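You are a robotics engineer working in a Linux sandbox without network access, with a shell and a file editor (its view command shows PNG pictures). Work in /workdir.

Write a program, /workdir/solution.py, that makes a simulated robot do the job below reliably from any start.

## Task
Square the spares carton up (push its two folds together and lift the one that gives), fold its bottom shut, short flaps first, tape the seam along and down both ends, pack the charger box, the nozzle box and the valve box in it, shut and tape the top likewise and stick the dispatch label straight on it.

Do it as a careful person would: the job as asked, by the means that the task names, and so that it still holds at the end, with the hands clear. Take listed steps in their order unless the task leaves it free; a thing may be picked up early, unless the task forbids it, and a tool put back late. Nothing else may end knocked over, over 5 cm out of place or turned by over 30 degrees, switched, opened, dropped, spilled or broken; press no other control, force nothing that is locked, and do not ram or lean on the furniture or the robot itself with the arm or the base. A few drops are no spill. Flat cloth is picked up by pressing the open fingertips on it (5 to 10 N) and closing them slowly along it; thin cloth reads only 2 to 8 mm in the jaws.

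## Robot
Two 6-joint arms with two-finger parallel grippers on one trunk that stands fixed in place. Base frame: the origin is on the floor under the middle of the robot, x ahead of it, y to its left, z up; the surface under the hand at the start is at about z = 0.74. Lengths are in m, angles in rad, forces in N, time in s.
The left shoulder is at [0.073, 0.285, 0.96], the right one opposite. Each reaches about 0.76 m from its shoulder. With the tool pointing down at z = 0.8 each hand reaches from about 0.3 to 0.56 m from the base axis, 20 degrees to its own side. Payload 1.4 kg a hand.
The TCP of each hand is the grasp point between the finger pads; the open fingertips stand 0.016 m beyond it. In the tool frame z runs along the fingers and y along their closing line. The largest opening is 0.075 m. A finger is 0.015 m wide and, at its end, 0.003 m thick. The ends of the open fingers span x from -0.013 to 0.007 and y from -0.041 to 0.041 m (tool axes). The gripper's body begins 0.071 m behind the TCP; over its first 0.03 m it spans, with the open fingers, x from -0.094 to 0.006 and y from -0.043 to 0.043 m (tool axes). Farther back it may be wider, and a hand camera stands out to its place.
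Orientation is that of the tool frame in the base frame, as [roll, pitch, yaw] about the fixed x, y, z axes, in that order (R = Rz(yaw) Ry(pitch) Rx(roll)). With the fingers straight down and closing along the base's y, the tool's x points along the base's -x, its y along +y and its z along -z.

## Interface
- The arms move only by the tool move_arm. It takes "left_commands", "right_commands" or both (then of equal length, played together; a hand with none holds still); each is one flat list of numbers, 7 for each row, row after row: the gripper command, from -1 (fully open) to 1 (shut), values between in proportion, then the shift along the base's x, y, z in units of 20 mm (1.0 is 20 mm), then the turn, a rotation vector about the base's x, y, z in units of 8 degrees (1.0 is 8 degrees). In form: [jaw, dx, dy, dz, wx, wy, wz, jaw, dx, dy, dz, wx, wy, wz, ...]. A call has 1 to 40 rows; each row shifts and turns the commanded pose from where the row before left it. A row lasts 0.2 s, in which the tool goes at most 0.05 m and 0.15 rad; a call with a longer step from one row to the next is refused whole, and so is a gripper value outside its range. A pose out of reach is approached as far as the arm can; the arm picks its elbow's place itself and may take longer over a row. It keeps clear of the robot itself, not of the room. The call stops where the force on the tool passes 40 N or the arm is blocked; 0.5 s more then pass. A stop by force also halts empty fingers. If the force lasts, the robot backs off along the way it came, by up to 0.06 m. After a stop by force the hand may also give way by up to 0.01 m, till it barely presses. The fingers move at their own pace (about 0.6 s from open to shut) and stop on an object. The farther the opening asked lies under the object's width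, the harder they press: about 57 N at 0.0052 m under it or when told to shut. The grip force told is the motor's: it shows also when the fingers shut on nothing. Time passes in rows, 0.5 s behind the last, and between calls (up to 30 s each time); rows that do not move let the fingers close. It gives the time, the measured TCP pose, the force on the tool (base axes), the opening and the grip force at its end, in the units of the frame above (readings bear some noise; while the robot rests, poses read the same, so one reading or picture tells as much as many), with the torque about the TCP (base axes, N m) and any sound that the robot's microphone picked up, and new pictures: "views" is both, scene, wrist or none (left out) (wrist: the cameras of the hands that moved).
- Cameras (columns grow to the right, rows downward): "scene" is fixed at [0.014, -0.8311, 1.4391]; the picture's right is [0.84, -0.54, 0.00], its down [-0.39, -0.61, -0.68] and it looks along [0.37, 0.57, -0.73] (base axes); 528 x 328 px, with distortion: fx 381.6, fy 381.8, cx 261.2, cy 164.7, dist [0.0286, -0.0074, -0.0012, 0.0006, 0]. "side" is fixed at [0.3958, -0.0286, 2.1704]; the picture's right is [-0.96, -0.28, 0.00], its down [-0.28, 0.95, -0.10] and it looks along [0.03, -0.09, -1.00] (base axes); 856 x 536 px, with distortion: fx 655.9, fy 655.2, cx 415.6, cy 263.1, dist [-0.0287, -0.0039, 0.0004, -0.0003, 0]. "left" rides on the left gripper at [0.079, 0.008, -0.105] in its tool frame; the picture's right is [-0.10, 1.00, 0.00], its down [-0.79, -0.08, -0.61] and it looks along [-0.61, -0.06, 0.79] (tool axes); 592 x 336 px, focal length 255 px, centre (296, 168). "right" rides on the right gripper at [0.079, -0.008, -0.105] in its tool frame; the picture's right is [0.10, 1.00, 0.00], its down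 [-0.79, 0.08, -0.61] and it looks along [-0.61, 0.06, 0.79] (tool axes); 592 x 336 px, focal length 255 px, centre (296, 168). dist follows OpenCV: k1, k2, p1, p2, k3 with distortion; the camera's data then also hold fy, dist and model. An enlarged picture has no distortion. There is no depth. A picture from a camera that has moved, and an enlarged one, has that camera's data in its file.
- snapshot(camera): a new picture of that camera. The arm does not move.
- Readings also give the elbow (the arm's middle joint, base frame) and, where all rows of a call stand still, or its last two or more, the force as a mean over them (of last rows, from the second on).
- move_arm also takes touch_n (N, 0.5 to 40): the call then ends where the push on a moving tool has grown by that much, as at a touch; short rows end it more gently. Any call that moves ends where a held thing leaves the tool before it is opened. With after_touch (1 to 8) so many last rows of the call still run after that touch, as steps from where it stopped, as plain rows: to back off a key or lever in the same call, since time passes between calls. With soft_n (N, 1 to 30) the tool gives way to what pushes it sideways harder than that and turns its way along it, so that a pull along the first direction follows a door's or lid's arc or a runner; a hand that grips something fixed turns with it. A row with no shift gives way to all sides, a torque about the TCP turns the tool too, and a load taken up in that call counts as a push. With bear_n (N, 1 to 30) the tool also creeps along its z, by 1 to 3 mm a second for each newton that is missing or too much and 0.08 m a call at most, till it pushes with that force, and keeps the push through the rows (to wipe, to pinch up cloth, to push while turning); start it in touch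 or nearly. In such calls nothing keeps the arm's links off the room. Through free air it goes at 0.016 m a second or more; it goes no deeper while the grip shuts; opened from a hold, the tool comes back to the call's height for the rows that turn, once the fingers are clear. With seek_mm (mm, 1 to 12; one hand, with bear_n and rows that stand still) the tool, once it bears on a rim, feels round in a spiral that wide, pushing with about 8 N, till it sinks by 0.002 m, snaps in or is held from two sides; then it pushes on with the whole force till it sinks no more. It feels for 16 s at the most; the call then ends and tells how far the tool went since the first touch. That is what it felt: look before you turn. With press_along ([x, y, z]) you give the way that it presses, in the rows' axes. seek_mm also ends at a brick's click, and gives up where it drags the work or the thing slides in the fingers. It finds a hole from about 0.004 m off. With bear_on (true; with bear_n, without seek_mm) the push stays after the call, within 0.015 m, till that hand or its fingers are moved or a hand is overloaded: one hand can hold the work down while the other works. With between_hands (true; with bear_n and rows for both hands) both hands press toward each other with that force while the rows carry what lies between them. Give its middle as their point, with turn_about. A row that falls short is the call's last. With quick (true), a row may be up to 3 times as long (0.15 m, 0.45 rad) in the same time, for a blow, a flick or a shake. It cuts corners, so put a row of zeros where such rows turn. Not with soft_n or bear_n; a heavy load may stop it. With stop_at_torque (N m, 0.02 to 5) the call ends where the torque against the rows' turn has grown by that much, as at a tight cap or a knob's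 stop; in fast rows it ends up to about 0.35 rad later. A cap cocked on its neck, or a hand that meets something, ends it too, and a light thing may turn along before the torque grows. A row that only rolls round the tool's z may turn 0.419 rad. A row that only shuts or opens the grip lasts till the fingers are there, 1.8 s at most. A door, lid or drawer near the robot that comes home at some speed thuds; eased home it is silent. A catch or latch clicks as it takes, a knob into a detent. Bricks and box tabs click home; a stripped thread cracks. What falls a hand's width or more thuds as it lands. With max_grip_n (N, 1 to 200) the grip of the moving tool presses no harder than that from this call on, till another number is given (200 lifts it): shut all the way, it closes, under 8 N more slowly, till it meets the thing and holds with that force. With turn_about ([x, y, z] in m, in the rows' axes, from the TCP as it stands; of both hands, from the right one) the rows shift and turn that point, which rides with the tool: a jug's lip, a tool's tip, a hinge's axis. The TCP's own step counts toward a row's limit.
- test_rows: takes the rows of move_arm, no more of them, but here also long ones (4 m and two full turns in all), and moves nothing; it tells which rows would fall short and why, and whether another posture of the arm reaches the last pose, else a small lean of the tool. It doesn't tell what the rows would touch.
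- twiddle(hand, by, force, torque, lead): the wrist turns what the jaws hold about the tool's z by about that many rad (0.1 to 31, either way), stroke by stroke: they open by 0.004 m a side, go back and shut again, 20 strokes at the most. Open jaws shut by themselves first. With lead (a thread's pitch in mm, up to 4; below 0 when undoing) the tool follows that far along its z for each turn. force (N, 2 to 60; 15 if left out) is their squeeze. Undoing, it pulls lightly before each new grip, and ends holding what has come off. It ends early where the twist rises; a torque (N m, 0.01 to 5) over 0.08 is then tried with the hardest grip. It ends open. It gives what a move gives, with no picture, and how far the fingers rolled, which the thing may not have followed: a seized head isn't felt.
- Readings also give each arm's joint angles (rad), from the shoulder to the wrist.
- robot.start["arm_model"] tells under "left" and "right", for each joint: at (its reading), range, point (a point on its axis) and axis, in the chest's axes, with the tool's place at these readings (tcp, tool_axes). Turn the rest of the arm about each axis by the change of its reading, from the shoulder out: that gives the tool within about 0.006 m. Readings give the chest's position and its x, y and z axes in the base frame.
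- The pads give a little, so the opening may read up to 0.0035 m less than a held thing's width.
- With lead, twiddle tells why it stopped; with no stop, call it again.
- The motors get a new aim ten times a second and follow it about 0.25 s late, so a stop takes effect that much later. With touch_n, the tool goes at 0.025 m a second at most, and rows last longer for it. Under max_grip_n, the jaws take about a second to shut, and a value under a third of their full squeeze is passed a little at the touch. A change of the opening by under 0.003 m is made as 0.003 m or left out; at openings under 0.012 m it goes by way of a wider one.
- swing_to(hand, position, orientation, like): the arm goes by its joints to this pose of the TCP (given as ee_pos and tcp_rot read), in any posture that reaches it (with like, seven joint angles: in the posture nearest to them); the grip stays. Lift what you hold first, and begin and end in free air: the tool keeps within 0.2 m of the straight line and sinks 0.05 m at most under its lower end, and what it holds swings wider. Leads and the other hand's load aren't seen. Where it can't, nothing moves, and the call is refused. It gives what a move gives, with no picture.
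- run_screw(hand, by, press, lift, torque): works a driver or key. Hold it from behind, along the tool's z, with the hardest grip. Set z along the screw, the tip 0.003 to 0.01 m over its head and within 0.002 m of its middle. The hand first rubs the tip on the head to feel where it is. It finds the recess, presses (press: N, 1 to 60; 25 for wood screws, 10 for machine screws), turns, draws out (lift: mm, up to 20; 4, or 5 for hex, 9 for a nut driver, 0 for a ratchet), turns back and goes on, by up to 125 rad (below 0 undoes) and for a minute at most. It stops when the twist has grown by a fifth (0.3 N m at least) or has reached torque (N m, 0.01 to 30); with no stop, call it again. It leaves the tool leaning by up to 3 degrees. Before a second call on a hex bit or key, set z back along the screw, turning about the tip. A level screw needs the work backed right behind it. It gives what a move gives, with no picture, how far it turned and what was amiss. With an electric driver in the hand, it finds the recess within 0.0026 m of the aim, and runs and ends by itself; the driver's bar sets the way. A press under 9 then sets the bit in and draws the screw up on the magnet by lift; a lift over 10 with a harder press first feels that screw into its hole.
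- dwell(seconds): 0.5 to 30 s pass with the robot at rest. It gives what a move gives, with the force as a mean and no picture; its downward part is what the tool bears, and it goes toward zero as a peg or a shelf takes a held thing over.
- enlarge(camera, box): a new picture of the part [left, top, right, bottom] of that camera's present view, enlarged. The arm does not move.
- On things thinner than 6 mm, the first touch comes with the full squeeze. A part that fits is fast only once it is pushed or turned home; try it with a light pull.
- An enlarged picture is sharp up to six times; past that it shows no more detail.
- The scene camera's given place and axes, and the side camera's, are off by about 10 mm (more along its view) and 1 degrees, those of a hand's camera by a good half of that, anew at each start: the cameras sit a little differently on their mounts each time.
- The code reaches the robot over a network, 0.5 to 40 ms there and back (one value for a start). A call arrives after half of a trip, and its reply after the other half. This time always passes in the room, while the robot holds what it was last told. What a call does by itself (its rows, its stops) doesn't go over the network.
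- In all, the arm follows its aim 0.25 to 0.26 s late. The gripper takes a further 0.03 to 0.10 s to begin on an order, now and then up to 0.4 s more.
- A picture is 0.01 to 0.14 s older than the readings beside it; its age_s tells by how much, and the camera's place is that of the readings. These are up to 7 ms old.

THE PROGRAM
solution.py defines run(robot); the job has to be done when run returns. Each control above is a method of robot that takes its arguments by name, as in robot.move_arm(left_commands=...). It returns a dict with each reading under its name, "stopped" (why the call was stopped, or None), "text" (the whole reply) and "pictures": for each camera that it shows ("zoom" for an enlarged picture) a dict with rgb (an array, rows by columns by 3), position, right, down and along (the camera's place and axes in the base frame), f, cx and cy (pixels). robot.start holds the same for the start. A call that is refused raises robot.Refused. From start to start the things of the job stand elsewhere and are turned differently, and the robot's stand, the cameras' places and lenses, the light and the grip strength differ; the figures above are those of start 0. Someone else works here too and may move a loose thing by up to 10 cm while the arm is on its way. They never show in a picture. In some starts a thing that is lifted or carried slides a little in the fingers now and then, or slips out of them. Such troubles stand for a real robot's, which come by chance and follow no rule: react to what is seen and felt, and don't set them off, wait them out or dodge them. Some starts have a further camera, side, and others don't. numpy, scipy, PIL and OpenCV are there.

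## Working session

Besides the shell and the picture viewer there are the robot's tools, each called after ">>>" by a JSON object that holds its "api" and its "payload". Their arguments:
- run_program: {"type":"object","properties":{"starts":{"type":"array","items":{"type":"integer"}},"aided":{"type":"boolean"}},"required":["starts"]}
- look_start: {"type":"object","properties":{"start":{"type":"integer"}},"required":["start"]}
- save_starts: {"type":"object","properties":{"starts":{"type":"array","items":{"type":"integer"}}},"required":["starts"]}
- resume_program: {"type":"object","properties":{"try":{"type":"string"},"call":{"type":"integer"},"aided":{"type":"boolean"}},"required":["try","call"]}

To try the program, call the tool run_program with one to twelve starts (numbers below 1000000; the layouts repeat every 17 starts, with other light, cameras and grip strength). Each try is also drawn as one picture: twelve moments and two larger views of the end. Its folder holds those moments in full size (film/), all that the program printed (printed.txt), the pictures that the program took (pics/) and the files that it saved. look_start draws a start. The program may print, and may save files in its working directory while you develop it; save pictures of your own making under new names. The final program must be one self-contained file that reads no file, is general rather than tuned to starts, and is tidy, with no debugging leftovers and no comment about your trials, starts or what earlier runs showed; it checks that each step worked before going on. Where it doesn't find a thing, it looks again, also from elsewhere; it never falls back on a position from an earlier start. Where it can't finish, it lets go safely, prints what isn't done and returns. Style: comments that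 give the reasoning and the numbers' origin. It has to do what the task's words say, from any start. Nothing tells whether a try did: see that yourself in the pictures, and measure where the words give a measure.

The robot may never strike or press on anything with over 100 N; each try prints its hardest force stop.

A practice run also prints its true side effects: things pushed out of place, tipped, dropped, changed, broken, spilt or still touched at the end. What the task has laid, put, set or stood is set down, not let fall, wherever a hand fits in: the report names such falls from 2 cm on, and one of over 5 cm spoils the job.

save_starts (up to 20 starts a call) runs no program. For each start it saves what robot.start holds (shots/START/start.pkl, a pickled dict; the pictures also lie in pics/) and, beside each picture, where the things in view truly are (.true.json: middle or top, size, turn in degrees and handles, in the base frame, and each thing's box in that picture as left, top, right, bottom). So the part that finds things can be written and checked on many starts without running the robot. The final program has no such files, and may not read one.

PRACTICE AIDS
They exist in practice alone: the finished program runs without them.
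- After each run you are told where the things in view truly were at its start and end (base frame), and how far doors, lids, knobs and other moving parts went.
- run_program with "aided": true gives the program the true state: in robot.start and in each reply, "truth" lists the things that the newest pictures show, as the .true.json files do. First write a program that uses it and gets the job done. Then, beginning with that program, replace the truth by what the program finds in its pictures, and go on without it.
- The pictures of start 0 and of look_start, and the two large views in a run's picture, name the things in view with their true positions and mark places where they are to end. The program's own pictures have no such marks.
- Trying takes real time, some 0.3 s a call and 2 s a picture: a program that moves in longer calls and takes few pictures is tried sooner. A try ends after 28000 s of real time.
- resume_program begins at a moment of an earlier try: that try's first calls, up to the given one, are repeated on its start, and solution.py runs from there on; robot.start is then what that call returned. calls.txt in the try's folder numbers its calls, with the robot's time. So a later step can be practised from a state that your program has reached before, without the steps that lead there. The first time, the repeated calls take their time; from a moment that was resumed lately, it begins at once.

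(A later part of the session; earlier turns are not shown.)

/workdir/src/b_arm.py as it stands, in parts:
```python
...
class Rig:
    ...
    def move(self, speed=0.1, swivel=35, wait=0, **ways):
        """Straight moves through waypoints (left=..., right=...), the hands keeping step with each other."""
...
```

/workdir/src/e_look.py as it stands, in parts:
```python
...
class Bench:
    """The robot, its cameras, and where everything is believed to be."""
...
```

>>> {"api": "run_program", "payload": {"starts": [10,12,0,9], "aided": true}}

```text
start 10: the program ran to its end; ended at 152 s after 97 calls; force stops 0; side effects: none; picture: runs/040_start10/film.png
truly, at the start (base frame, m): spares carton middle [0.445, -0.135, 0.742], turned -90.0 degrees; charger box middle [0.581, 0.213, 0.76], turned -68.0 degrees; spares carton inside top [0.4, -0.135, 0.828], turned -90.0 degrees; nozzle box middle [0.454, 0.089, 0.756], turned -167.0 degrees; valve box middle [0.403, 0.227, 0.758], turned -20.0 degrees; dispatch label middle [0.58, 0.07, 0.815], turned -90.0 degrees; spares carton front bottom flap middle [0.351, -0.135, 0.742], turned to 0.0 degrees (shut 90.0, open 0.0); spares carton left bottom flap middle [0.355, -0.1, 0.749], turned to 0.0 degrees (shut 90.0, open 0.0); spares carton back bottom flap middle [0.351, -0.305, 0.752], turned to 0.0 degrees (shut 90.0, open 0.0); spares carton left wall middle [0.445, -0.1, 0.749], turned to 2.0 degrees (shut 90.0, open 0.0); spares carton back wall middle [0.445, -0.305, 0.752], turned to 178.0 degrees (shut 90.0, open 0.0); spares carton front top flap middle [0.539, -0.135, 0.742], turned to 0.0 degrees (shut 90.0, open 0.0); spares carton left top flap middle [0.535, -0.1,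 0.749], turned to 0.0 degrees (shut 90.0, open 0.0); spares carton back top flap middle [0.539, -0.305, 0.752], turned to 0.0 degrees (shut 90.0, open 0.0); label feeder middle [0.606, 0.07, 0.777], turned -90.0 degrees; red tape gun middle [0.479, -0.576, 0.769], turned 10.0 degrees
truly, at the end (base frame, m): spares carton middle [0.444, -0.134, 0.742], turned -90.0 degrees; charger box middle [0.581, 0.213, 0.76], turned -68.0 degrees; spares carton inside top [0.399, -0.134, 0.828], turned -90.0 degrees; nozzle box middle [0.454, 0.089, 0.756], turned -167.0 degrees; valve box middle [0.403, 0.227, 0.758], turned -20.0 degrees; dispatch label middle [0.58, 0.07, 0.815], turned -90.0 degrees; spares carton back wall middle [0.445, -0.304, 0.752], turned to 178.0 degrees (shut 90.0, open 0.0); spares carton left wall middle [0.444, -0.099, 0.749], turned to 2.0 degrees (shut 90.0, open 0.0); spares carton left top flap middle [0.534, -0.098, 0.749], turned to 0.0 degrees (shut 90.0, open 0.0); spares carton back bottom flap middle [0.351, -0.304, 0.752], turned to 0.0 degrees (shut 90.0, open 0.0); spares carton front top flap middle [0.538, -0.133, 0.742], turned to 0.0 degrees (shut 90.0, open 0.0); spares carton back top flap middle [0.539, -0.303, 0.752], turned to 0.0 degrees (shut 90.0, open 0.0); spares carton left bottom flap middle [0.354, -0.099, 0.749], turned to 0.0 degrees (shut 90.0, open 0.0); spares carton front bottom flap middle [0.35, -0.134, 0.742], turned to 0.0 degrees (shut 90.0, open 0.0); label feeder middle [0.606, 0.07, 0.777], turned -90.0 degrees; red tape gun middle [0.479, -0.576, 0.769], turned 10.0 degrees
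truly, parts that move: spares carton front bottom flap turns from 90 (shut) to 0 (open) degrees: 0 at the start, 0 to 0 on the way, 0 at the end; spares carton left bottom flap turns from 90 (shut) to 0 (open) degrees: 0 at the start, 0 to 0 on the way, 0 at the end; spares carton back bottom flap turns from 90 (shut) to 0 (open) degrees: 0 at the start, 0 to 0 on the way, 0 at the end; spares carton left wall turns from 90 (shut) to 0 (open) degrees: 2 at the start, 2 to 2 on the way, 2 at the end; spares carton back wall turns from 90 (shut) to 0 (open) degrees: 178 at the start, 178 to 178 on the way, 178 at the end; spares carton front top flap turns from 90 (shut) to 0 (open) degrees: 0 at the start, 0 to 0 on the way, 0 at the end; spares carton left top flap turns from 90 (shut) to 0 (open) degrees: 0 at the start, 0 to 0 on the way, 0 at the end; spares carton back top flap turns from 90 (shut) to 0 (open) degrees: 0 at the start, 0 to 0 on the way, 0 at the end

start 12: the program crashed; ended at 135 s after 81 calls; force stops 1, the hardest at 98 N; side effects: spares carton left is still touched; picture: runs/040_start12/film.png
truly, at the start (base frame, m): spares carton middle [0.416, -0.243, 0.742], turned -1.0 degrees; charger box middle [0.33, 0.023, 0.76], turned -151.0 degrees; spares carton inside top [0.416, -0.288, 0.828], turned -1.0 degrees; nozzle box middle [0.572, 0.191, 0.756], turned 147.0 degrees; valve box middle [0.483, -0.001, 0.758], turned 110.0 degrees; dispatch label middle [0.589, -0.006, 0.815], turned -79.0 degrees; spares carton left wall middle [0.381, -0.243, 0.749], turned to 2.0 degrees (shut 90.0, open 0.0); spares carton left top flap middle [0.382, -0.153, 0.749], turned to 0.0 degrees (shut 90.0, open 0.0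); spares carton left bottom flap middle [0.38, -0.333, 0.749], turned to 0.0 degrees (shut 90.0, open 0.0); spares carton front top flap middle [0.417, -0.149, 0.742], turned to 0.0 degrees (shut 90.0, open 0.0); spares carton front bottom flap middle [0.415, -0.337, 0.742], turned to 0.0 degrees (shut 90.0, open 0.0); spares carton back wall middle [0.586, -0.245, 0.752], turned to 178.0 degrees (shut 90.0, open 0.0); spares carton back top flap middle [0.587, -0.151, 0.752], turned to 0.0 degrees (shut 90.0, open 0.0); spares carton back bottom flap middle [0.585, -0.339, 0.752], turned to 0.0 degrees (shut 90.0, open 0.0); spares carton right top flap middle [0.622, -0.155, 0.745], turned to -0.0 degrees (shut 90.0, open 0.0); spares carton right bottom flap middle [0.62, -0.335, 0.745], turned to -0.0 degrees (shut 90.0, open 0.0)
truly, at the end (base frame, m): spares carton middle [0.416, -0.244, 0.742], turned -1.0 degrees; charger box middle [0.33, 0.023, 0.76], turned -151.0 degrees; spares carton inside top [0.415, -0.289, 0.828], turned -1.0 degrees; nozzle box middle [0.572, 0.191, 0.756], turned 147.0 degrees; valve box middle [0.483, -0.001, 0.758], turned 110.0 degrees; dispatch label middle [0.589, -0.006, 0.815], turned -79.0 degrees; spares carton left wall middle [0.381, -0.244, 0.749], turned to 2.0 degrees (shut 90.0, open 0.0); spares carton back wall middle [0.586, -0.245, 0.752], turned to 178.0 degrees (shut 90.0, open 0.0); spares carton left bottom flap middle [0.38, -0.334, 0.749], turned to 0.0 degrees (shut 90.0, open 0.0); spares carton front bottom flap middle [0.415, -0.338, 0.742], turned to 0.0 degrees (shut 90.0, open 0.0); spares carton right top flap middle [0.622, -0.156, 0.745], turned to -0.0 degrees (shut 90.0, open 0.0); spares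 carton back top flap middle [0.586, -0.152, 0.752], turned to 0.0 degrees (shut 90.0, open 0.0); spares carton right bottom flap middle [0.62, -0.336, 0.745], turned to -0.0 degrees (shut 90.0, open 0.0); spares carton back bottom flap middle [0.585, -0.339, 0.752], turned to 0.0 degrees (shut 90.0, open 0.0); spares carton left top flap middle [0.381, -0.154, 0.749], turned to 0.0 degrees (shut 90.0, open 0.0); spares carton front top flap middle [0.417, -0.15, 0.742], turned to 0.0 degrees (shut 90.0, open 0.0)
truly, parts that move: spares carton left wall turns from 90 (shut) to 0 (open) degrees: 2 at the start, 2 to 2 on the way, 2 at the end; spares carton left top flap turns from 90 (shut) to 0 (open) degrees: 0 at the start, 0 to 0 on the way, 0 at the end; spares carton left bottom flap turns from 90 (shut) to 0 (open) degrees: 0 at the start, 0 to 0 on the way, 0 at the end; spares carton front top flap turns from 90 (shut) to 0 (open) degrees: 0 at the start, 0 to 0 on the way, 0 at the end; spares carton front bottom flap turns from 90 (shut) to 0 (open) degrees: 0 at the start, 0 to 0 on the way, 0 at the end; spares carton back wall turns from 90 (shut) to 0 (open) degrees: 178 at the start, 178 to 178 on the way, 178 at the end; spares carton back top flap turns from 90 (shut) to 0 (open) degrees: 0 at the start, 0 to 0 on the way, 0 at the end; spares carton back bottom flap turns from 90 (shut) to 0 (open) degrees: 0 at the start, 0 to 0 on the way, 0 at the end
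Traceback (most recent call last):
  File "solution.py", line 24, in run
    g.move(speed=.04,wait=.4,**{h:spot(h,dx,dyaw,R[h],F) for h in HANDS}); d.log('drag',[(b.arms[h].miss(),b.arms[h].felt()) for h in HANDS])
    ~~~~~~^^^^^^^^^^^^^^^^^^^^^^^^^^^^^^^^^^^^^^^^^^^^^^^^^^^^^^^^^^^^^^^
  File "/workdir/runs/040_start12/job_src.txt", line 355, in move
    self.play({name: track + track[-1:] * round(wait / 0.2) for name, track in tracks.items()})
    ~~~~~~~~~^^^^^^^^^^^^^^^^^^^^^^^^^^^^^^^^^^^^^^^^^^^^^^^^^^^^^^^^^^^^^^^^^^^^^^^^^^^^^^^^^^
  File "/workdir/runs/040_start12/job_src.txt", line 334, in play
    raise Trouble("a move was stopped: " + reply["stopped"])
job.Trouble: a move was stopped: stopped in row 7 (left hand): the force on the tool passed its limit at 98 N (the readings are from after the stop) (forearm on the other arm); the commanded pose is now the measured one

start 0: the program ran to its end; ended at 138 s after 84 calls; force stops 0; side effects: none; picture: runs/040_start0/film.png
truly, at the start (base frame, m): spares carton middle [0.322, -0.272, 0.742], turned -80.0 degrees; charger box middle [0.295, -0.054, 0.76], turned 86.0 degrees; spares carton inside top [0.278, -0.28, 0.828], turned -80.0 degrees; nozzle box middle [0.295, 0.219, 0.756], turned 100.0 degrees; valve box middle [0.3, 0.092, 0.758], turned -172.0 degrees; dispatch label middle [0.508, 0.052, 0.815], turned -117.0 degrees; spares carton left wall middle [0.316, -0.238, 0.749], turned to 2.0 degrees (shut 90.0, open 0.0); spares carton left bottom flap middle [0.227, -0.253, 0.749], turned to 0.0 degrees (shut 90.0, open 0.0); spares carton front bottom flap middle [0.23, -0.289, 0.742], turned to 0.0 degrees (shut 90.0, open 0.0); spares carton left top flap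 middle [0.405, -0.222, 0.749], turned to 0.0 degrees (shut 90.0, open 0.0); spares carton front top flap middle [0.415, -0.256, 0.742], turned to 0.0 degrees (shut 90.0, open 0.0); spares carton back wall middle [0.351, -0.44, 0.752], turned to 178.0 degrees (shut 90.0, open 0.0); spares carton back bottom flap middle [0.259, -0.456, 0.752], turned to 0.0 degrees (shut 90.0, open 0.0); spares carton back top flap middle [0.444, -0.424, 0.752], turned to 0.0 degrees (shut 90.0, open 0.0); spares carton right wall middle [0.357, -0.475, 0.745], turned to 2.0 degrees (shut 90.0, open 0.0); spares carton right bottom flap middle [0.269, -0.49, 0.745], turned to -0.0 degrees (shut 90.0, open 0.0)
truly, at the end (base frame, m): spares carton middle [0.323, -0.271, 0.742], turned -80.0 degrees; charger box middle [0.295, -0.054, 0.76], turned 86.0 degrees; spares carton inside top [0.279, -0.279, 0.828], turned -80.0 degrees; nozzle box middle [0.295, 0.219, 0.756], turned 100.0 degrees; valve box middle [0.3, 0.092, 0.758], turned -172.0 degrees; dispatch label middle [0.508, 0.052, 0.815], turned -117.0 degrees; spares carton left wall middle [0.316, -0.237, 0.749], turned to 2.0 degrees (shut 90.0, open 0.0); spares carton right wall middle [0.358, -0.473, 0.745], turned to 2.0 degrees (shut 90.0, open 0.0); spares carton back wall middle [0.352, -0.439, 0.752], turned to 178.0 degrees (shut 90.0, open 0.0); spares carton right bottom flap middle [0.27, -0.489, 0.745], turned to 0.0 degrees (shut 90.0, open 0.0); spares carton left bottom flap middle [0.228, -0.252, 0.749], turned to 0.0 degrees (shut 90.0, open 0.0); spares carton front bottom flap middle [0.23, -0.288, 0.742], turned to 0.0 degrees (shut 90.0, open 0.0); spares carton back bottom flap middle [0.26, -0.455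, 0.752], turned to 0.0 degrees (shut 90.0, open 0.0); spares carton left top flap middle [0.405, -0.221, 0.749], turned to 0.0 degrees (shut 90.0, open 0.0); spares carton front top flap middle [0.415, -0.255, 0.742], turned to 0.0 degrees (shut 90.0, open 0.0); spares carton back top flap middle [0.445, -0.422, 0.752], turned to 0.0 degrees (shut 90.0, open 0.0)
truly, parts that move: spares carton left wall turns from 90 (shut) to 0 (open) degrees: 2 at the start, 2 to 2 on the way, 2 at the end; spares carton left bottom flap turns from 90 (shut) to 0 (open) degrees: 0 at the start, 0 to 0 on the way, 0 at the end; spares carton front bottom flap turns from 90 (shut) to 0 (open) degrees: 0 at the start, 0 to 0 on the way, 0 at the end; spares carton left top flap turns from 90 (shut) to 0 (open) degrees: 0 at the start, 0 to 0 on the way, 0 at the end; spares carton front top flap turns from 90 (shut) to 0 (open) degrees: 0 at the start, 0 to 0 on the way, 0 at the end; spares carton back wall turns from 90 (shut) to 0 (open) degrees: 178 at the start, 178 to 178 on the way, 178 at the end; spares carton back bottom flap turns from 90 (shut) to 0 (open) degrees: 0 at the start, 0 to 0 on the way, 0 at the end; spares carton back top flap turns from 90 (shut) to 0 (open) degrees: 0 at the start, 0 to 0 on the way, 0 at the end

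start 9: the program crashed; ended at 158 s after 92 calls; force stops 0; side effects: spares carton back is still touched; spares carton left is still touched; picture: runs/040_start9/film.png
truly, at the start (base frame, m): spares carton middle [0.495, -0.235, 0.742], turned -90.0 degrees; charger box middle [0.421, 0.123, 0.76], turned 141.0 degrees; spares carton inside top [0.45, -0.235, 0.828], turned -90.0 degrees; nozzle box middle [0.486, 0.005, 0.756], turned 114.0 degrees; valve box middle [0.581, 0.149, 0.758], turned -85.0 degrees; dispatch label middle [0.63, -0.03, 0.815], turned -90.0 degrees; spares carton left bottom flap middle [0.405, -0.2, 0.749], turned to 0.0 degrees (shut 90.0, open 0.0); spares carton front bottom flap middle [0.401, -0.235, 0.742], turned to 0.0 degrees (shut 90.0, open 0.0); spares carton left wall middle [0.495, -0.2, 0.749], turned to 2.0 degrees (shut 90.0, open 0.0); spares carton back bottom flap middle [0.401, -0.405, 0.752], turned to 0.0 degrees (shut 90.0, open 0.0); spares carton right bottom flap middle [0.405, -0.44, 0.745], turned to -0.0 degrees (shut 90.0, open 0.0); spares carton back wall middle [0.495, -0.405, 0.752], turned to 178.0 degrees (shut 90.0, open 0.0); spares carton left top flap middle [0.585, -0.2, 0.749], turned to 0.0 degrees (shut 90.0, open 0.0); spares carton front top flap middle [0.589, -0.235, 0.742], turned to 0.0 degrees (shut 90.0, open 0.0); spares carton right wall middle [0.495, -0.44, 0.745], turned to 2.0 degrees (shut 90.0, open 0.0); spares carton back top flap middle [0.589, -0.405, 0.752], turned to 0.0 degrees (shut 90.0, open 0.0)
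truly, at the end (base frame, m): charger box middle [0.421, 0.123, 0.76], turned 141.0 degrees; spares carton inside top [0.449, -0.234, 0.828], turned -90.0 degrees; nozzle box middle [0.486, 0.005, 0.756], turned 114.0 degrees; valve box middle [0.581, 0.149, 0.758], turned -85.0 degrees; dispatch label middle [0.63, -0.03, 0.815], turned -90.0 degrees; spares carton left wall middle [0.494, -0.199, 0.749], turned to 2.0 degrees (shut 90.0, open 0.0); spares carton back wall middle [0.495, -0.404, 0.752], turned to 178.0 degrees (shut 90.0, open 0.0); spares carton right wall middle [0.495, -0.439, 0.745], turned to 2.0 degrees (shut 90.0, open 0.0); spares carton left bottom flap middle [0.404, -0.199, 0.749], turned to 0.0 degrees (shut 90.0, open 0.0); spares carton right top flap middle [0.585, -0.438, 0.745], turned to -0.0 degrees (shut 90.0, open 0.0); spares carton back top flap middle [0.589, -0.403, 0.752], turned to 0.0 degrees (shut 90.0, open 0.0); spares carton right bottom flap middle [0.405, -0.44, 0.745], turned to -0.0 degrees (shut 90.0, open 0.0); spares carton left top flap middle [0.584, -0.198, 0.749], turned to 0.0 degrees (shut 90.0, open 0.0); spares carton back bottom flap middle [0.401, -0.404, 0.752], turned to 0.0 degrees (shut 90.0, open 0.0); spares carton front bottom flap middle [0.4, -0.235, 0.742], turned to 0.0 degrees (shut 90.0, open 0.0); spares carton front top flap middle [0.588, -0.233, 0.742], turned to 0.0 degrees (shut 90.0, open 0.0)
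truly, parts that move: spares carton left bottom flap turns from 90 (shut) to 0 (open) degrees: 0 at the start, 0 to 0 on the way, 0 at the end; spares carton front bottom flap turns from 90 (shut) to 0 (open) degrees: 0 at the start, 0 to 0 on the way, 0 at the end; spares carton left wall turns from 90 (shut) to 0 (open) degrees: 2 at the start, 2 to 2 on the way, 2 at the end; spares carton back bottom flap turns from 90 (shut) to 0 (open) degrees: 0 at the start, 0 to 0 on the way, 0 at the end; spares carton right bottom flap turns from 90 (shut) to 0 (open) degrees: -0 at the start, -0 to -0 on the way, -0 at the end; spares carton back wall turns from 90 (shut) to 0 (open) degrees: 178 at the start, 178 to 178 on the way, 178 at the end; spares carton left top flap turns from 90 (shut) to 0 (open) degrees: 0 at the start, 0 to 0 on the way, 0 at the end; spares carton front top flap turns from 90 (shut) to 0 (open) degrees: 0 at the start, 0 to 0 on the way, 0 at the end
Traceback (most recent call last):
  File "solution.py", line 24, in run
    g.move(speed=.04,wait=.4,**{h:spot(h,dx,dyaw,R[h],F) for h in HANDS}); d.log('drag',[(b.arms[h].miss(),b.arms[h].felt()) for h in HANDS])
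    ~~~~~~^^^^^^^^^^^^^^^^^^^^^^^^^^^^^^^^^^^^^^^^^^^^^^^^^^^^^^^^^^^^^^^
  File "/workdir/runs/040_start9/job_src.txt", line 352, in move
    raise Trouble(f"the {name} arm cannot reach {np.round(b.p, 2)}")
job.Trouble: the left arm cannot reach [ 0.55 -0.21  0.76]
```

```bash
cd /workdir; tail -n 20 runs/040_*/log.txt | cut -c1-250
```

```text
==> runs/040_start0/log.txt <==
[68 116s] fee 16,3,1(0.55 154) lea 20,0,-0(0.46 185) cha 15,3,-0(0.69 330) noz 12,5,1(0.62 110) val 13,3,-1(0.65 91) 0.22600000000000015 14.048634917
[68 116s] [ 0.352 -0.354  0.747] -80.27027984679161 (0.322, -0.272, 0.742, -80.0, 0)
[72 126s] [array([ 0.004, -0.   ,  0.002]), array([ 0.002,  0.   , -0.001])]
[73 128s] press [(array([0.007, 0.   , 0.006]), array([-0.714, -0.522, -5.196])), (array([0.004, 0.   , 0.006]), array([-0.5  , -0.356, -7.099]))]
[74 130s] drag [(array([-0.006, -0.02 ,  0.004]), array([ 0.324,  4.244, -1.986])), (array([-0.012, -0.015,  0.008]), array([ 1.564,  2.8  , -7.423]))]
[77 131s] want [0.024 0.032 0.   ] 2.2702798467916097 got [0.001 0.002 0.   ] 0.31769092372277896 0.8803088803088803 (0.323, -0.271, 0.742, -80.0, 0)
[79 133s] [array([ 0.003, -0.006,  0.007]), array([ 0.003, -0.003, -0.   ])]
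[80 135s] press [(array([ 0.002, -0.004,  0.003]), array([-0.104,  0.133, -8.151])), (array([ 0.002, -0.003,  0.007]), array([ -0.247,   0.19 , -11.554]))]
[81 137s] drag [(array([0.019, 0.025, 0.003]), array([ -1.384,  -5.511, -12.584])), (array([0.028, 0.026, 0.008]), array([ -3.855,  -5.589, -11.893]))]
[84 138s] want [-0.024 -0.032 -0.   ] -2.2702798467916097 got [-0.001 -0.001  0.   ] -0.1789316913697121 0.8812949640287769 (0.323, -0.271, 0.742, -80.0, 0)

==> runs/040_start10/log.txt <==
[81 130s] gun -3,6,1(0.68 295) fee -9,4,-0(0.55 216) lea 2,5,0(0.36 254) cha -9,6,0(0.64 115) noz -9,4,-0(0.67 243) val -13,5,-1(0.47 63) 0.25000000000000017 16.611222485
[81 130s] [ 0.435 -0.216  0.747] -90.05904876585547 (0.445, -0.135, 0.742, -90.0, 0)
[85 140s] [array([0.001, 0.   , 0.002]), array([ 0.002,  0.001, -0.   ])]
[86 142s] press [(array([0.002, 0.   , 0.004]), array([ 0.203, -0.528, -5.177])), (array([0.003, 0.002, 0.004]), array([-0.289, -0.365, -5.495]))]
[87 144s] drag [(array([0.021, 0.022, 0.004]), array([-1.593, -3.954, -6.357])), (array([-0.01 ,  0.022,  0.005]), array([ 0.938, -3.738, -6.697]))]
[90 145s] want [-0.005 -0.034  0.   ] 12.059048765855465 got [-0.001 -0.001  0.   ] 0.7860120907510009 0.8867924528301887 (0.443, -0.136, 0.742, -89.0, 0)
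[92 147s] [array([ 0.001, -0.001, -0.001]), array([ 0.004, -0.   , -0.   ])]
[93 149s] press [(array([-0.001, -0.002,  0.002]), array([ 0.436, -0.131, -8.672])), (array([ 0.006, -0.002,  0.004]), array([-0.687,  0.224, -9.389]))]
[94 151s] drag [(array([-0.023, -0.022,  0.002]), array([ 2.927,  2.773, -8.199])), (array([ 0.02 , -0.027,  0.005]), array([-1.659,  4.757, -8.529]))]
[97 152s] want [ 0.005  0.034 -0.   ] -12.059048765855465 got [0.    0.002 0.   ] -0.35508346298104243 0.9032258064516129 (0.444, -0.134, 0.742, -90.0, 0)

==> runs/040_start12/log.txt <==
[68 113s] gun 2,2,1(0.61 170) fee -5,2,0(0.52 336) cha -4,2,1(0.68 391) noz -4,3,2(0.67 107) val -4,1,-0(0.42 221) 0.25400000000000017 13.947358508
[68 113s] [ 0.497 -0.243  0.747] -0.47144080997932747 (0.416, -0.243, 0.742, -1.0, 0)
[72 125s] [array([-0.001,  0.002, -0.001]), array([-0.002,  0.001, -0.005])]
[73 126s] press [(array([ 0.001, -0.001,  0.005]), array([ 0.628, -1.409, -5.948])), (array([-0.002,  0.003,  0.003]), array([ 0.178, -0.468, -4.675]))]
[74 128s] drag [(array([ 0.008, -0.009,  0.006]), array([-2.559,  4.32 , -0.869])), (array([0.024, 0.019, 0.004]), array([-3.464, -2.397, -1.955]))]
[77 129s] want [-0.04  -0.004  0.   ] -15.0 got [-0. -0.  0.] -0.15534332870823409 0.8949152542372881 (0.416, -0.244, 0.742, -1.0, 0)
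[79 131s] [array([ 0.003, -0.002,  0.002]), array([-0.003, -0.001,  0.001])]
[80 133s] press [(array([ 0.002, -0.003,  0.004]), array([ 0.632, -1.165, -8.545])), (array([-0.004, -0.   ,  0.001]), array([ 0.509, -0.113, -8.99 ]))]
[81 135s]    [] stopped in row 7 (left hand): the force on the tool passed its limit at 98 N (the readings are from after the stop) (forearm on the other arm); the commanded pose is now the measured one

==> runs/040_start9/log.txt <==
[80 138s] gun 14,8,2(0.78 349) fee 2,7,1(0.37 174) cha -2,5,-0(0.65 408) noz 3,6,0(0.66 210) val 0,7,0(0.52 85) 0.23000000000000015 16.934281873
[80 138s] [ 0.501 -0.314  0.747] -89.52491879867753 (0.495, -0.235, 0.742, -90.0, 0)
[84 149s] [array([0.002, 0.   , 0.   ]), array([0.002, 0.   , 0.001])]
[85 151s] press [(array([ 0.003,  0.003, -0.   ]), array([-0.236, -0.48 , -3.948])), (array([ 0.003, -0.001,  0.007]), array([-0.131, -0.036, -6.029]))]
[86 153s] drag [(array([ 0.012, -0.003,  0.001]), array([-3.179,  3.368, -1.216])), (array([ 0.014, -0.025,  0.007]), array([-0.542,  3.568, -5.252]))]
[89 154s] want [-0.03   0.027  0.   ] 11.524918798677533 got [-0.001  0.001  0.   ] 0.38428555459070424 0.8721311475409836 (0.495, -0.235, 0.742, -90.0, 0)
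[91 156s] [array([-0.002, -0.   , -0.   ]), array([ 0.001, -0.003,  0.001])]
[92 158s] press [(array([-0.003, -0.001, -0.002]), array([ 0.472, -0.207, -7.859])), (array([ 0.003, -0.004,  0.006]), array([-0.087,  0.401, -9.741]))]
```

```bash
cd /workdir
sed -n 3,30p runs/015_start10/solution.py; sed -n 4,13p runs/016_start10/solution.py; cut -c1-170 runs/015_start10/log.txt | tail -12; cut -c1-170 runs/016_start10/log.txt | head -12; cut -c1-150 runs/019_start10/log.txt | grep -v " T " | head -40
```

```text
def run(robot):
    g=Rig2(robot,10)
    def where():
        g.call('snapshot',camera='side'); T=g.things()
        t=T.get('c') or T['c front bottom flap']; a=D(T['c']['yaw']); u=A(np.cos(a),np.sin(a),0); w=np.cross(Z,u); c=np.array(t['centre']); c[2]=TABLE
        return c,u,w,T
    first=True
    for ll,lr in((-5,10),(10,0),(-15,-10),(40,25)):
        c,u,w,T=where(); g.mem['c']=(c,u,w)
        P0=c-0.122*u-0.01*w; P1=c+0.12*u-0.01*w
        RL=rot(w,D(-ll))@rot(u,D(30))@frame(-Z,x=-w)
        RR=rot(w,D(lr))@rot(u,D(10))@frame(-Z,x=-w)
        g.log('VARIANT',ll,lr,RL[:,2],RR[:,2])
        tl=P0-u*0.015; tr=P1+u*0.19
        g.move(left=(*tipose(tl+Z*0.06,RL),1,np.zeros(3)),right=(*tipose(tr+Z*0.06,RR),1,np.zeros(3)),joint=first,v=0.2,quiet=True); first=False
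        g.move(left=tipose(tl+Z*0.0,RL),right=tipose(tr-Z*0.002,RR),v=0.06,quiet=True)
        g.move(left=(*tipose(P0-u*0.004,RL),None,u*6-Z*4),right=(*tipose(P1+u*0.176-Z*0.002,RR),None,-u*6),v=0.03,quiet=True)
        for F in(10,17,24,30):
            r=g.move(left=(*tipose(P0-u*0.004,RL),None,u*F-Z*5),right=(*tipose(P1+u*0.176+Z*0.02,RR),None,-u*F+Z*F*.05),v=0.03,hold=2,quiet=F<20)
            T=where()[3]; lw=T.get('c left wall',{'now':2})['now']; g.log('F',F,lw,T['c']['tilt'])
            if lw>5: g.shot('open',c+u*0.08,0.22); return
            if r['stopped']: break
        g.shot('v%d %d'%(ll,lr),c+u*0.08,0.22,('scene',))
        g.move(left=(*tipose(P0-u*0.004,RL),None,u*3),right=(*tipose(P1+u*0.176,RR),None,-u*3),v=0.05,quiet=True)
        g.move(left=(*tipose(tl-u*0.01+Z*0.005,RL),1,np.zeros(3)),right=(*tipose(tr+Z*0.005,RR),1,np.zeros(3)),v=0.1,quiet=True)
        g.move(left=tipose(tl+Z*0.06,RL),right=tipose(tr+Z*0.06,RR),v=0.2,quiet=True)
    g=Rig2(robot,10,'/workdir/runs/015_start10/state_26.pkl')
    c,u,w=g.mem['c']; c=A(0.445,-0.142,0.74)
    P0=c-0.122*u-0.01*w; P1=c+0.12*u-0.01*w
    RL=rot(w,D(-10))@rot(u,D(30))@frame(-Z,x=-w); RL2=rot(w,D(-35))@rot(u,D(20))@frame(-Z,x=-w)
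    def RR(th): return rot(w,D(th*0.3))@rot(u,D(10+th*0.2))@frame(-Z,x=-w)
    def arc(th,F): 
        return (*tipose(P1+0.17*(u*np.cos(D(th))+Z*np.sin(D(th)))+u*0.006-Z*(0.008+th*0.0001),RR(th)),None,-u*F)
    def lw():
        g.call('snapshot',camera='side'); g.truth()
    g.move(left=(*tipose(P0-u*0.004,RL),None,u*10-Z*3),right=arc(9,10),v=0.03); lw()
[9 12s]  l [ 0.423 -0.021  0.756] err [0 0 0] deg [0. 0. 0.] F [0 2 1] w0.0 q [0.82 0.85 1.52 0.38 1.95 0.68]
[9 12s]  r [ 0.434 -0.435  0.776] err [0 0 0] deg [0. 0. 0.] F [ 0 -2 -1] w0.0 q [-0.41  0.73  1.66  0.62  1.34 -0.36]
[10 12s] F 24 2.0 2
[11 12s] T v-5 10 c:[0.445, -0.141, 0.746] y-89 t2 lw:2.0 lbf:0.0 bw:178.0 ltf:0.0 fbf:0.0 bbf:0.0 red tape gun:[0.479, -0.576, 0.769] y10 t0 ftf:0.0 btf:0.0
[15 15s] VARIANT 10 0 [ 0.5   -0.15  -0.853] [ 0.174  0.    -0.985]
[20 20s] F 10 2.0 2
[22 22s] F 17 2.0 2
[23 24s] STOP stopped in row 4 (left hand): the arm was blocked (hand on something o
[23 24s]  l [ 0.424 -0.02   0.754] err [0 0 0] deg [0. 0. 0.] F [-1  1  1] w0.0 q [0.74 0.75 1.78 0.05 1.75 0.7 ]
[23 24s]  r [ 0.433 -0.435  0.778] err [0 0 0] deg [0. 0. 0.] F [ 0 -1  0] w0.0 q [-0.33  0.67  1.75  0.52  1.54 -0.31]
[24 24s] F 24 5.9 1
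[26 24s] T open c:[0.445, -0.142, 0.744] y-89 t1 lw:5.9 lbf:-0.0 bw:174.1 ltf:-0.0 bbf:-0.0 fbf:0.0 red tape gun:[0.479, -0.576, 0.769] y10 t0 ftf:0.0 btf:-0.0
[27 25s]  l [ 0.425 -0.02   0.754] err [-2 -7  0] deg [-1.3  0.3 -1.1] F [-5 14  4] w0.0 q [0.74 0.75 1.78 0.06 1.75 0.68]
[27 25s]  r [ 0.426 -0.431  0.768] err [-6  6 -6] deg [0.  1.5 1.1] F [  2 -10  -1] w0.0 q [-0.36  0.68  1.8   0.48  1.47 -0.35]
[28 25s] T  c:[0.443, -0.141, 0.742] y-90 t0 lw:4.9 lbf:-0.0 bw:175.1 ltf:-0.0 bbf:-0.0 fbf:0.0 red tape gun:[0.479, -0.576, 0.769] y10 t0 ftf:0.0 btf:-0.0
[29 27s]  l [ 0.427 -0.008  0.75 ] err [-2 -1 -2] deg [0.3 0.6 0.9] F [1 4 5] w0.0 q [ 0.55  0.76  1.93 -0.23  1.28  0.73]
[29 27s]  r [ 0.43  -0.422  0.825] err [-1 -5 -4] deg [-1.7  0.7 -0.2] F [ 4 -8  0] w0.0 q [-0.38  0.52  1.79  0.59  1.37 -0.32]
[30 27s] T  c:[0.446, -0.135, 0.76] y-89 t8 lw:4.9 lbf:-0.0 bw:175.1 ltf:-0.0 bbf:-0.0 fbf:0.0 ftf:0.0 red tape gun:[0.479, -0.576, 0.769] y10 t0 btf:-0.0
[31 30s]  r [ 0.427 -0.268  0.902] err [ 0  6 -4] deg [0.5 0.5 0.8] F [ 4 -4  0] w0.0 q [-0.14  0.17  2.06  0.41  1.08  0.11]
[33 30s] T 90 c:[0.447, -0.137, 0.745] y-88 t2 rw:89.8 lw:89.8 rbf:-0.0 lbf:0.0 ltf:0.0 rtf:-0.1 bw:90.2 bbf:0.0 fbf:1.0 ftf:0.8
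[34 31s]  r [ 0.427 -0.35   0.887] err [-2  7 -1] deg [0.7 0.2 0.5] F [-4  1 -1] w0.0 q [-0.3   0.3   1.88  0.63  1.17 -0.17]
[35 31s] T  c:[0.447, -0.138, 0.744] y-89 t1 lw:59.9 rw:59.9 rbf:-0.0 lbf:0.0 bw:120.1 ltf:0.0 rtf:-0.1 bbf:0.0 fbf:1.0 ftf:0.8
[36 34s]  r [ 0.43  -0.228  0.896] err [ 4  3 -1] deg [ 0.3 -0.7  0.7] F [ 4 -4  0] w0.0 q [-0.05  0.13  2.19  0.18  1.07  0.27]
[37 34s] T  c:[0.45, -0.153, 0.746] y-88 t2 rw:114.8 lw:114.8 rbf:-0.0 lbf:0.0 ltf:0.0 rtf:-0.1 bw:65.2 bbf:0.0 fbf:1.0 ftf:0.9
[56 91s] 100 [('c right wall', 103.1)] [[0.453, -0.145, 0.743], -87.0, 1]
[57 92s]  r [ 0.435 -0.245  0.893] err [ 2 -3 -1] deg [-0.6 -0.4 -0.8] F [ 0 -4  4] w0.0 q [-0.06  0.17  2.1   0.3   1.15  0.21]
[58 92s] pre [('c right wall', 103.3)] [[0.453, -0.145, 0.743], -87.0, 1]
[60 95s] left off [('c right wall', 103.7)] [[0.453, -0.141, 0.742], -87.0, 0]
[62 98s]  l [ 0.422 -0.174  0.918] err [-3 -3 -5] deg [ 0.2  1.4 -0.2] F [1 0 5] w0.0 q [0.93 0.72 1.23 0.32 1.58 0.01]
[63 98s] left on [('c right wall', 108.5)] [[0.453, -0.141, 0.742], -87.0, 0]
[66 102s] right off [('c back wall', 71.5)] [[0.453, -0.141, 0.742], -87.0, 0]
[67 105s]  l [ 0.421 -0.108  0.881] err [-4 -6 -7] deg [ 0.   1.5 -1.6] F [ 0 -3  3] w0.0 q [ 0.84  0.56  1.64  0.06  1.49 -0.06]
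[68 105s] top [('c back wall', 45.0)] [[0.447, -0.163, 0.746], -92.0, 4]
[71 108s] back [('c back wall', 67.6)] [[0.447, -0.163, 0.742], -92.0, 0]
[72 111s]  l [ 0.442 -0.093  0.876] err [ 16 -28  34] deg [-6.7 -4.5 -2.2] F [ 1 -3  9] w0.0 q [ 0.78  0.53  1.83 -0.25  1.44 -0.1 ]
[73 111s] top [('c back wall', 45.0)] [[0.444, -0.168, 0.744], -94.0, 2]
[76 115s] back [('c back wall', 67.2)] [[0.444, -0.168, 0.742], -94.0, 0]
[78 118s] free [('c back wall', 91.7)] [[0.444, -0.168, 0.742], -94.0, 0]
[79 118s] WARN {'left reach'}
[80 120s] TEXT ['left hand out of reach, approached as far as the arm can: row 7 (row 7: the arm is stretched; short by 0.006 m and 0.0 rad)']
[80 120s]  l [ 0.419 -0.245  0.966] err [ 3 -1 38] deg [-1.8  0.1 -0.4] F [-2  5 -1] w0.0 q [1.   1.1  0.35 0.78 1.63 0.06]
[81 125s] STOP stopped in row 21 (left hand): the arm was blocked (hand on something 
[81 125s]  l [ 0.447 -0.112  0.926] err [0 0 0] deg [0. 0. 0.] F [1 0 1] w0.0 q [ 0.79  0.47  1.86 -0.39  1.45 -0.08]
[82 125s] top [('c back wall', 88.7)] [[0.444, -0.168, 0.742], -94.0, 0]
[85 132s] back [('c back wall', 89.0)] [[0.444, -0.168, 0.742], -94.0, 0]
[87 135s] free [('c back wall', 91.7)] [[0.444, -0.168, 0.742], -94.0, 0]
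```

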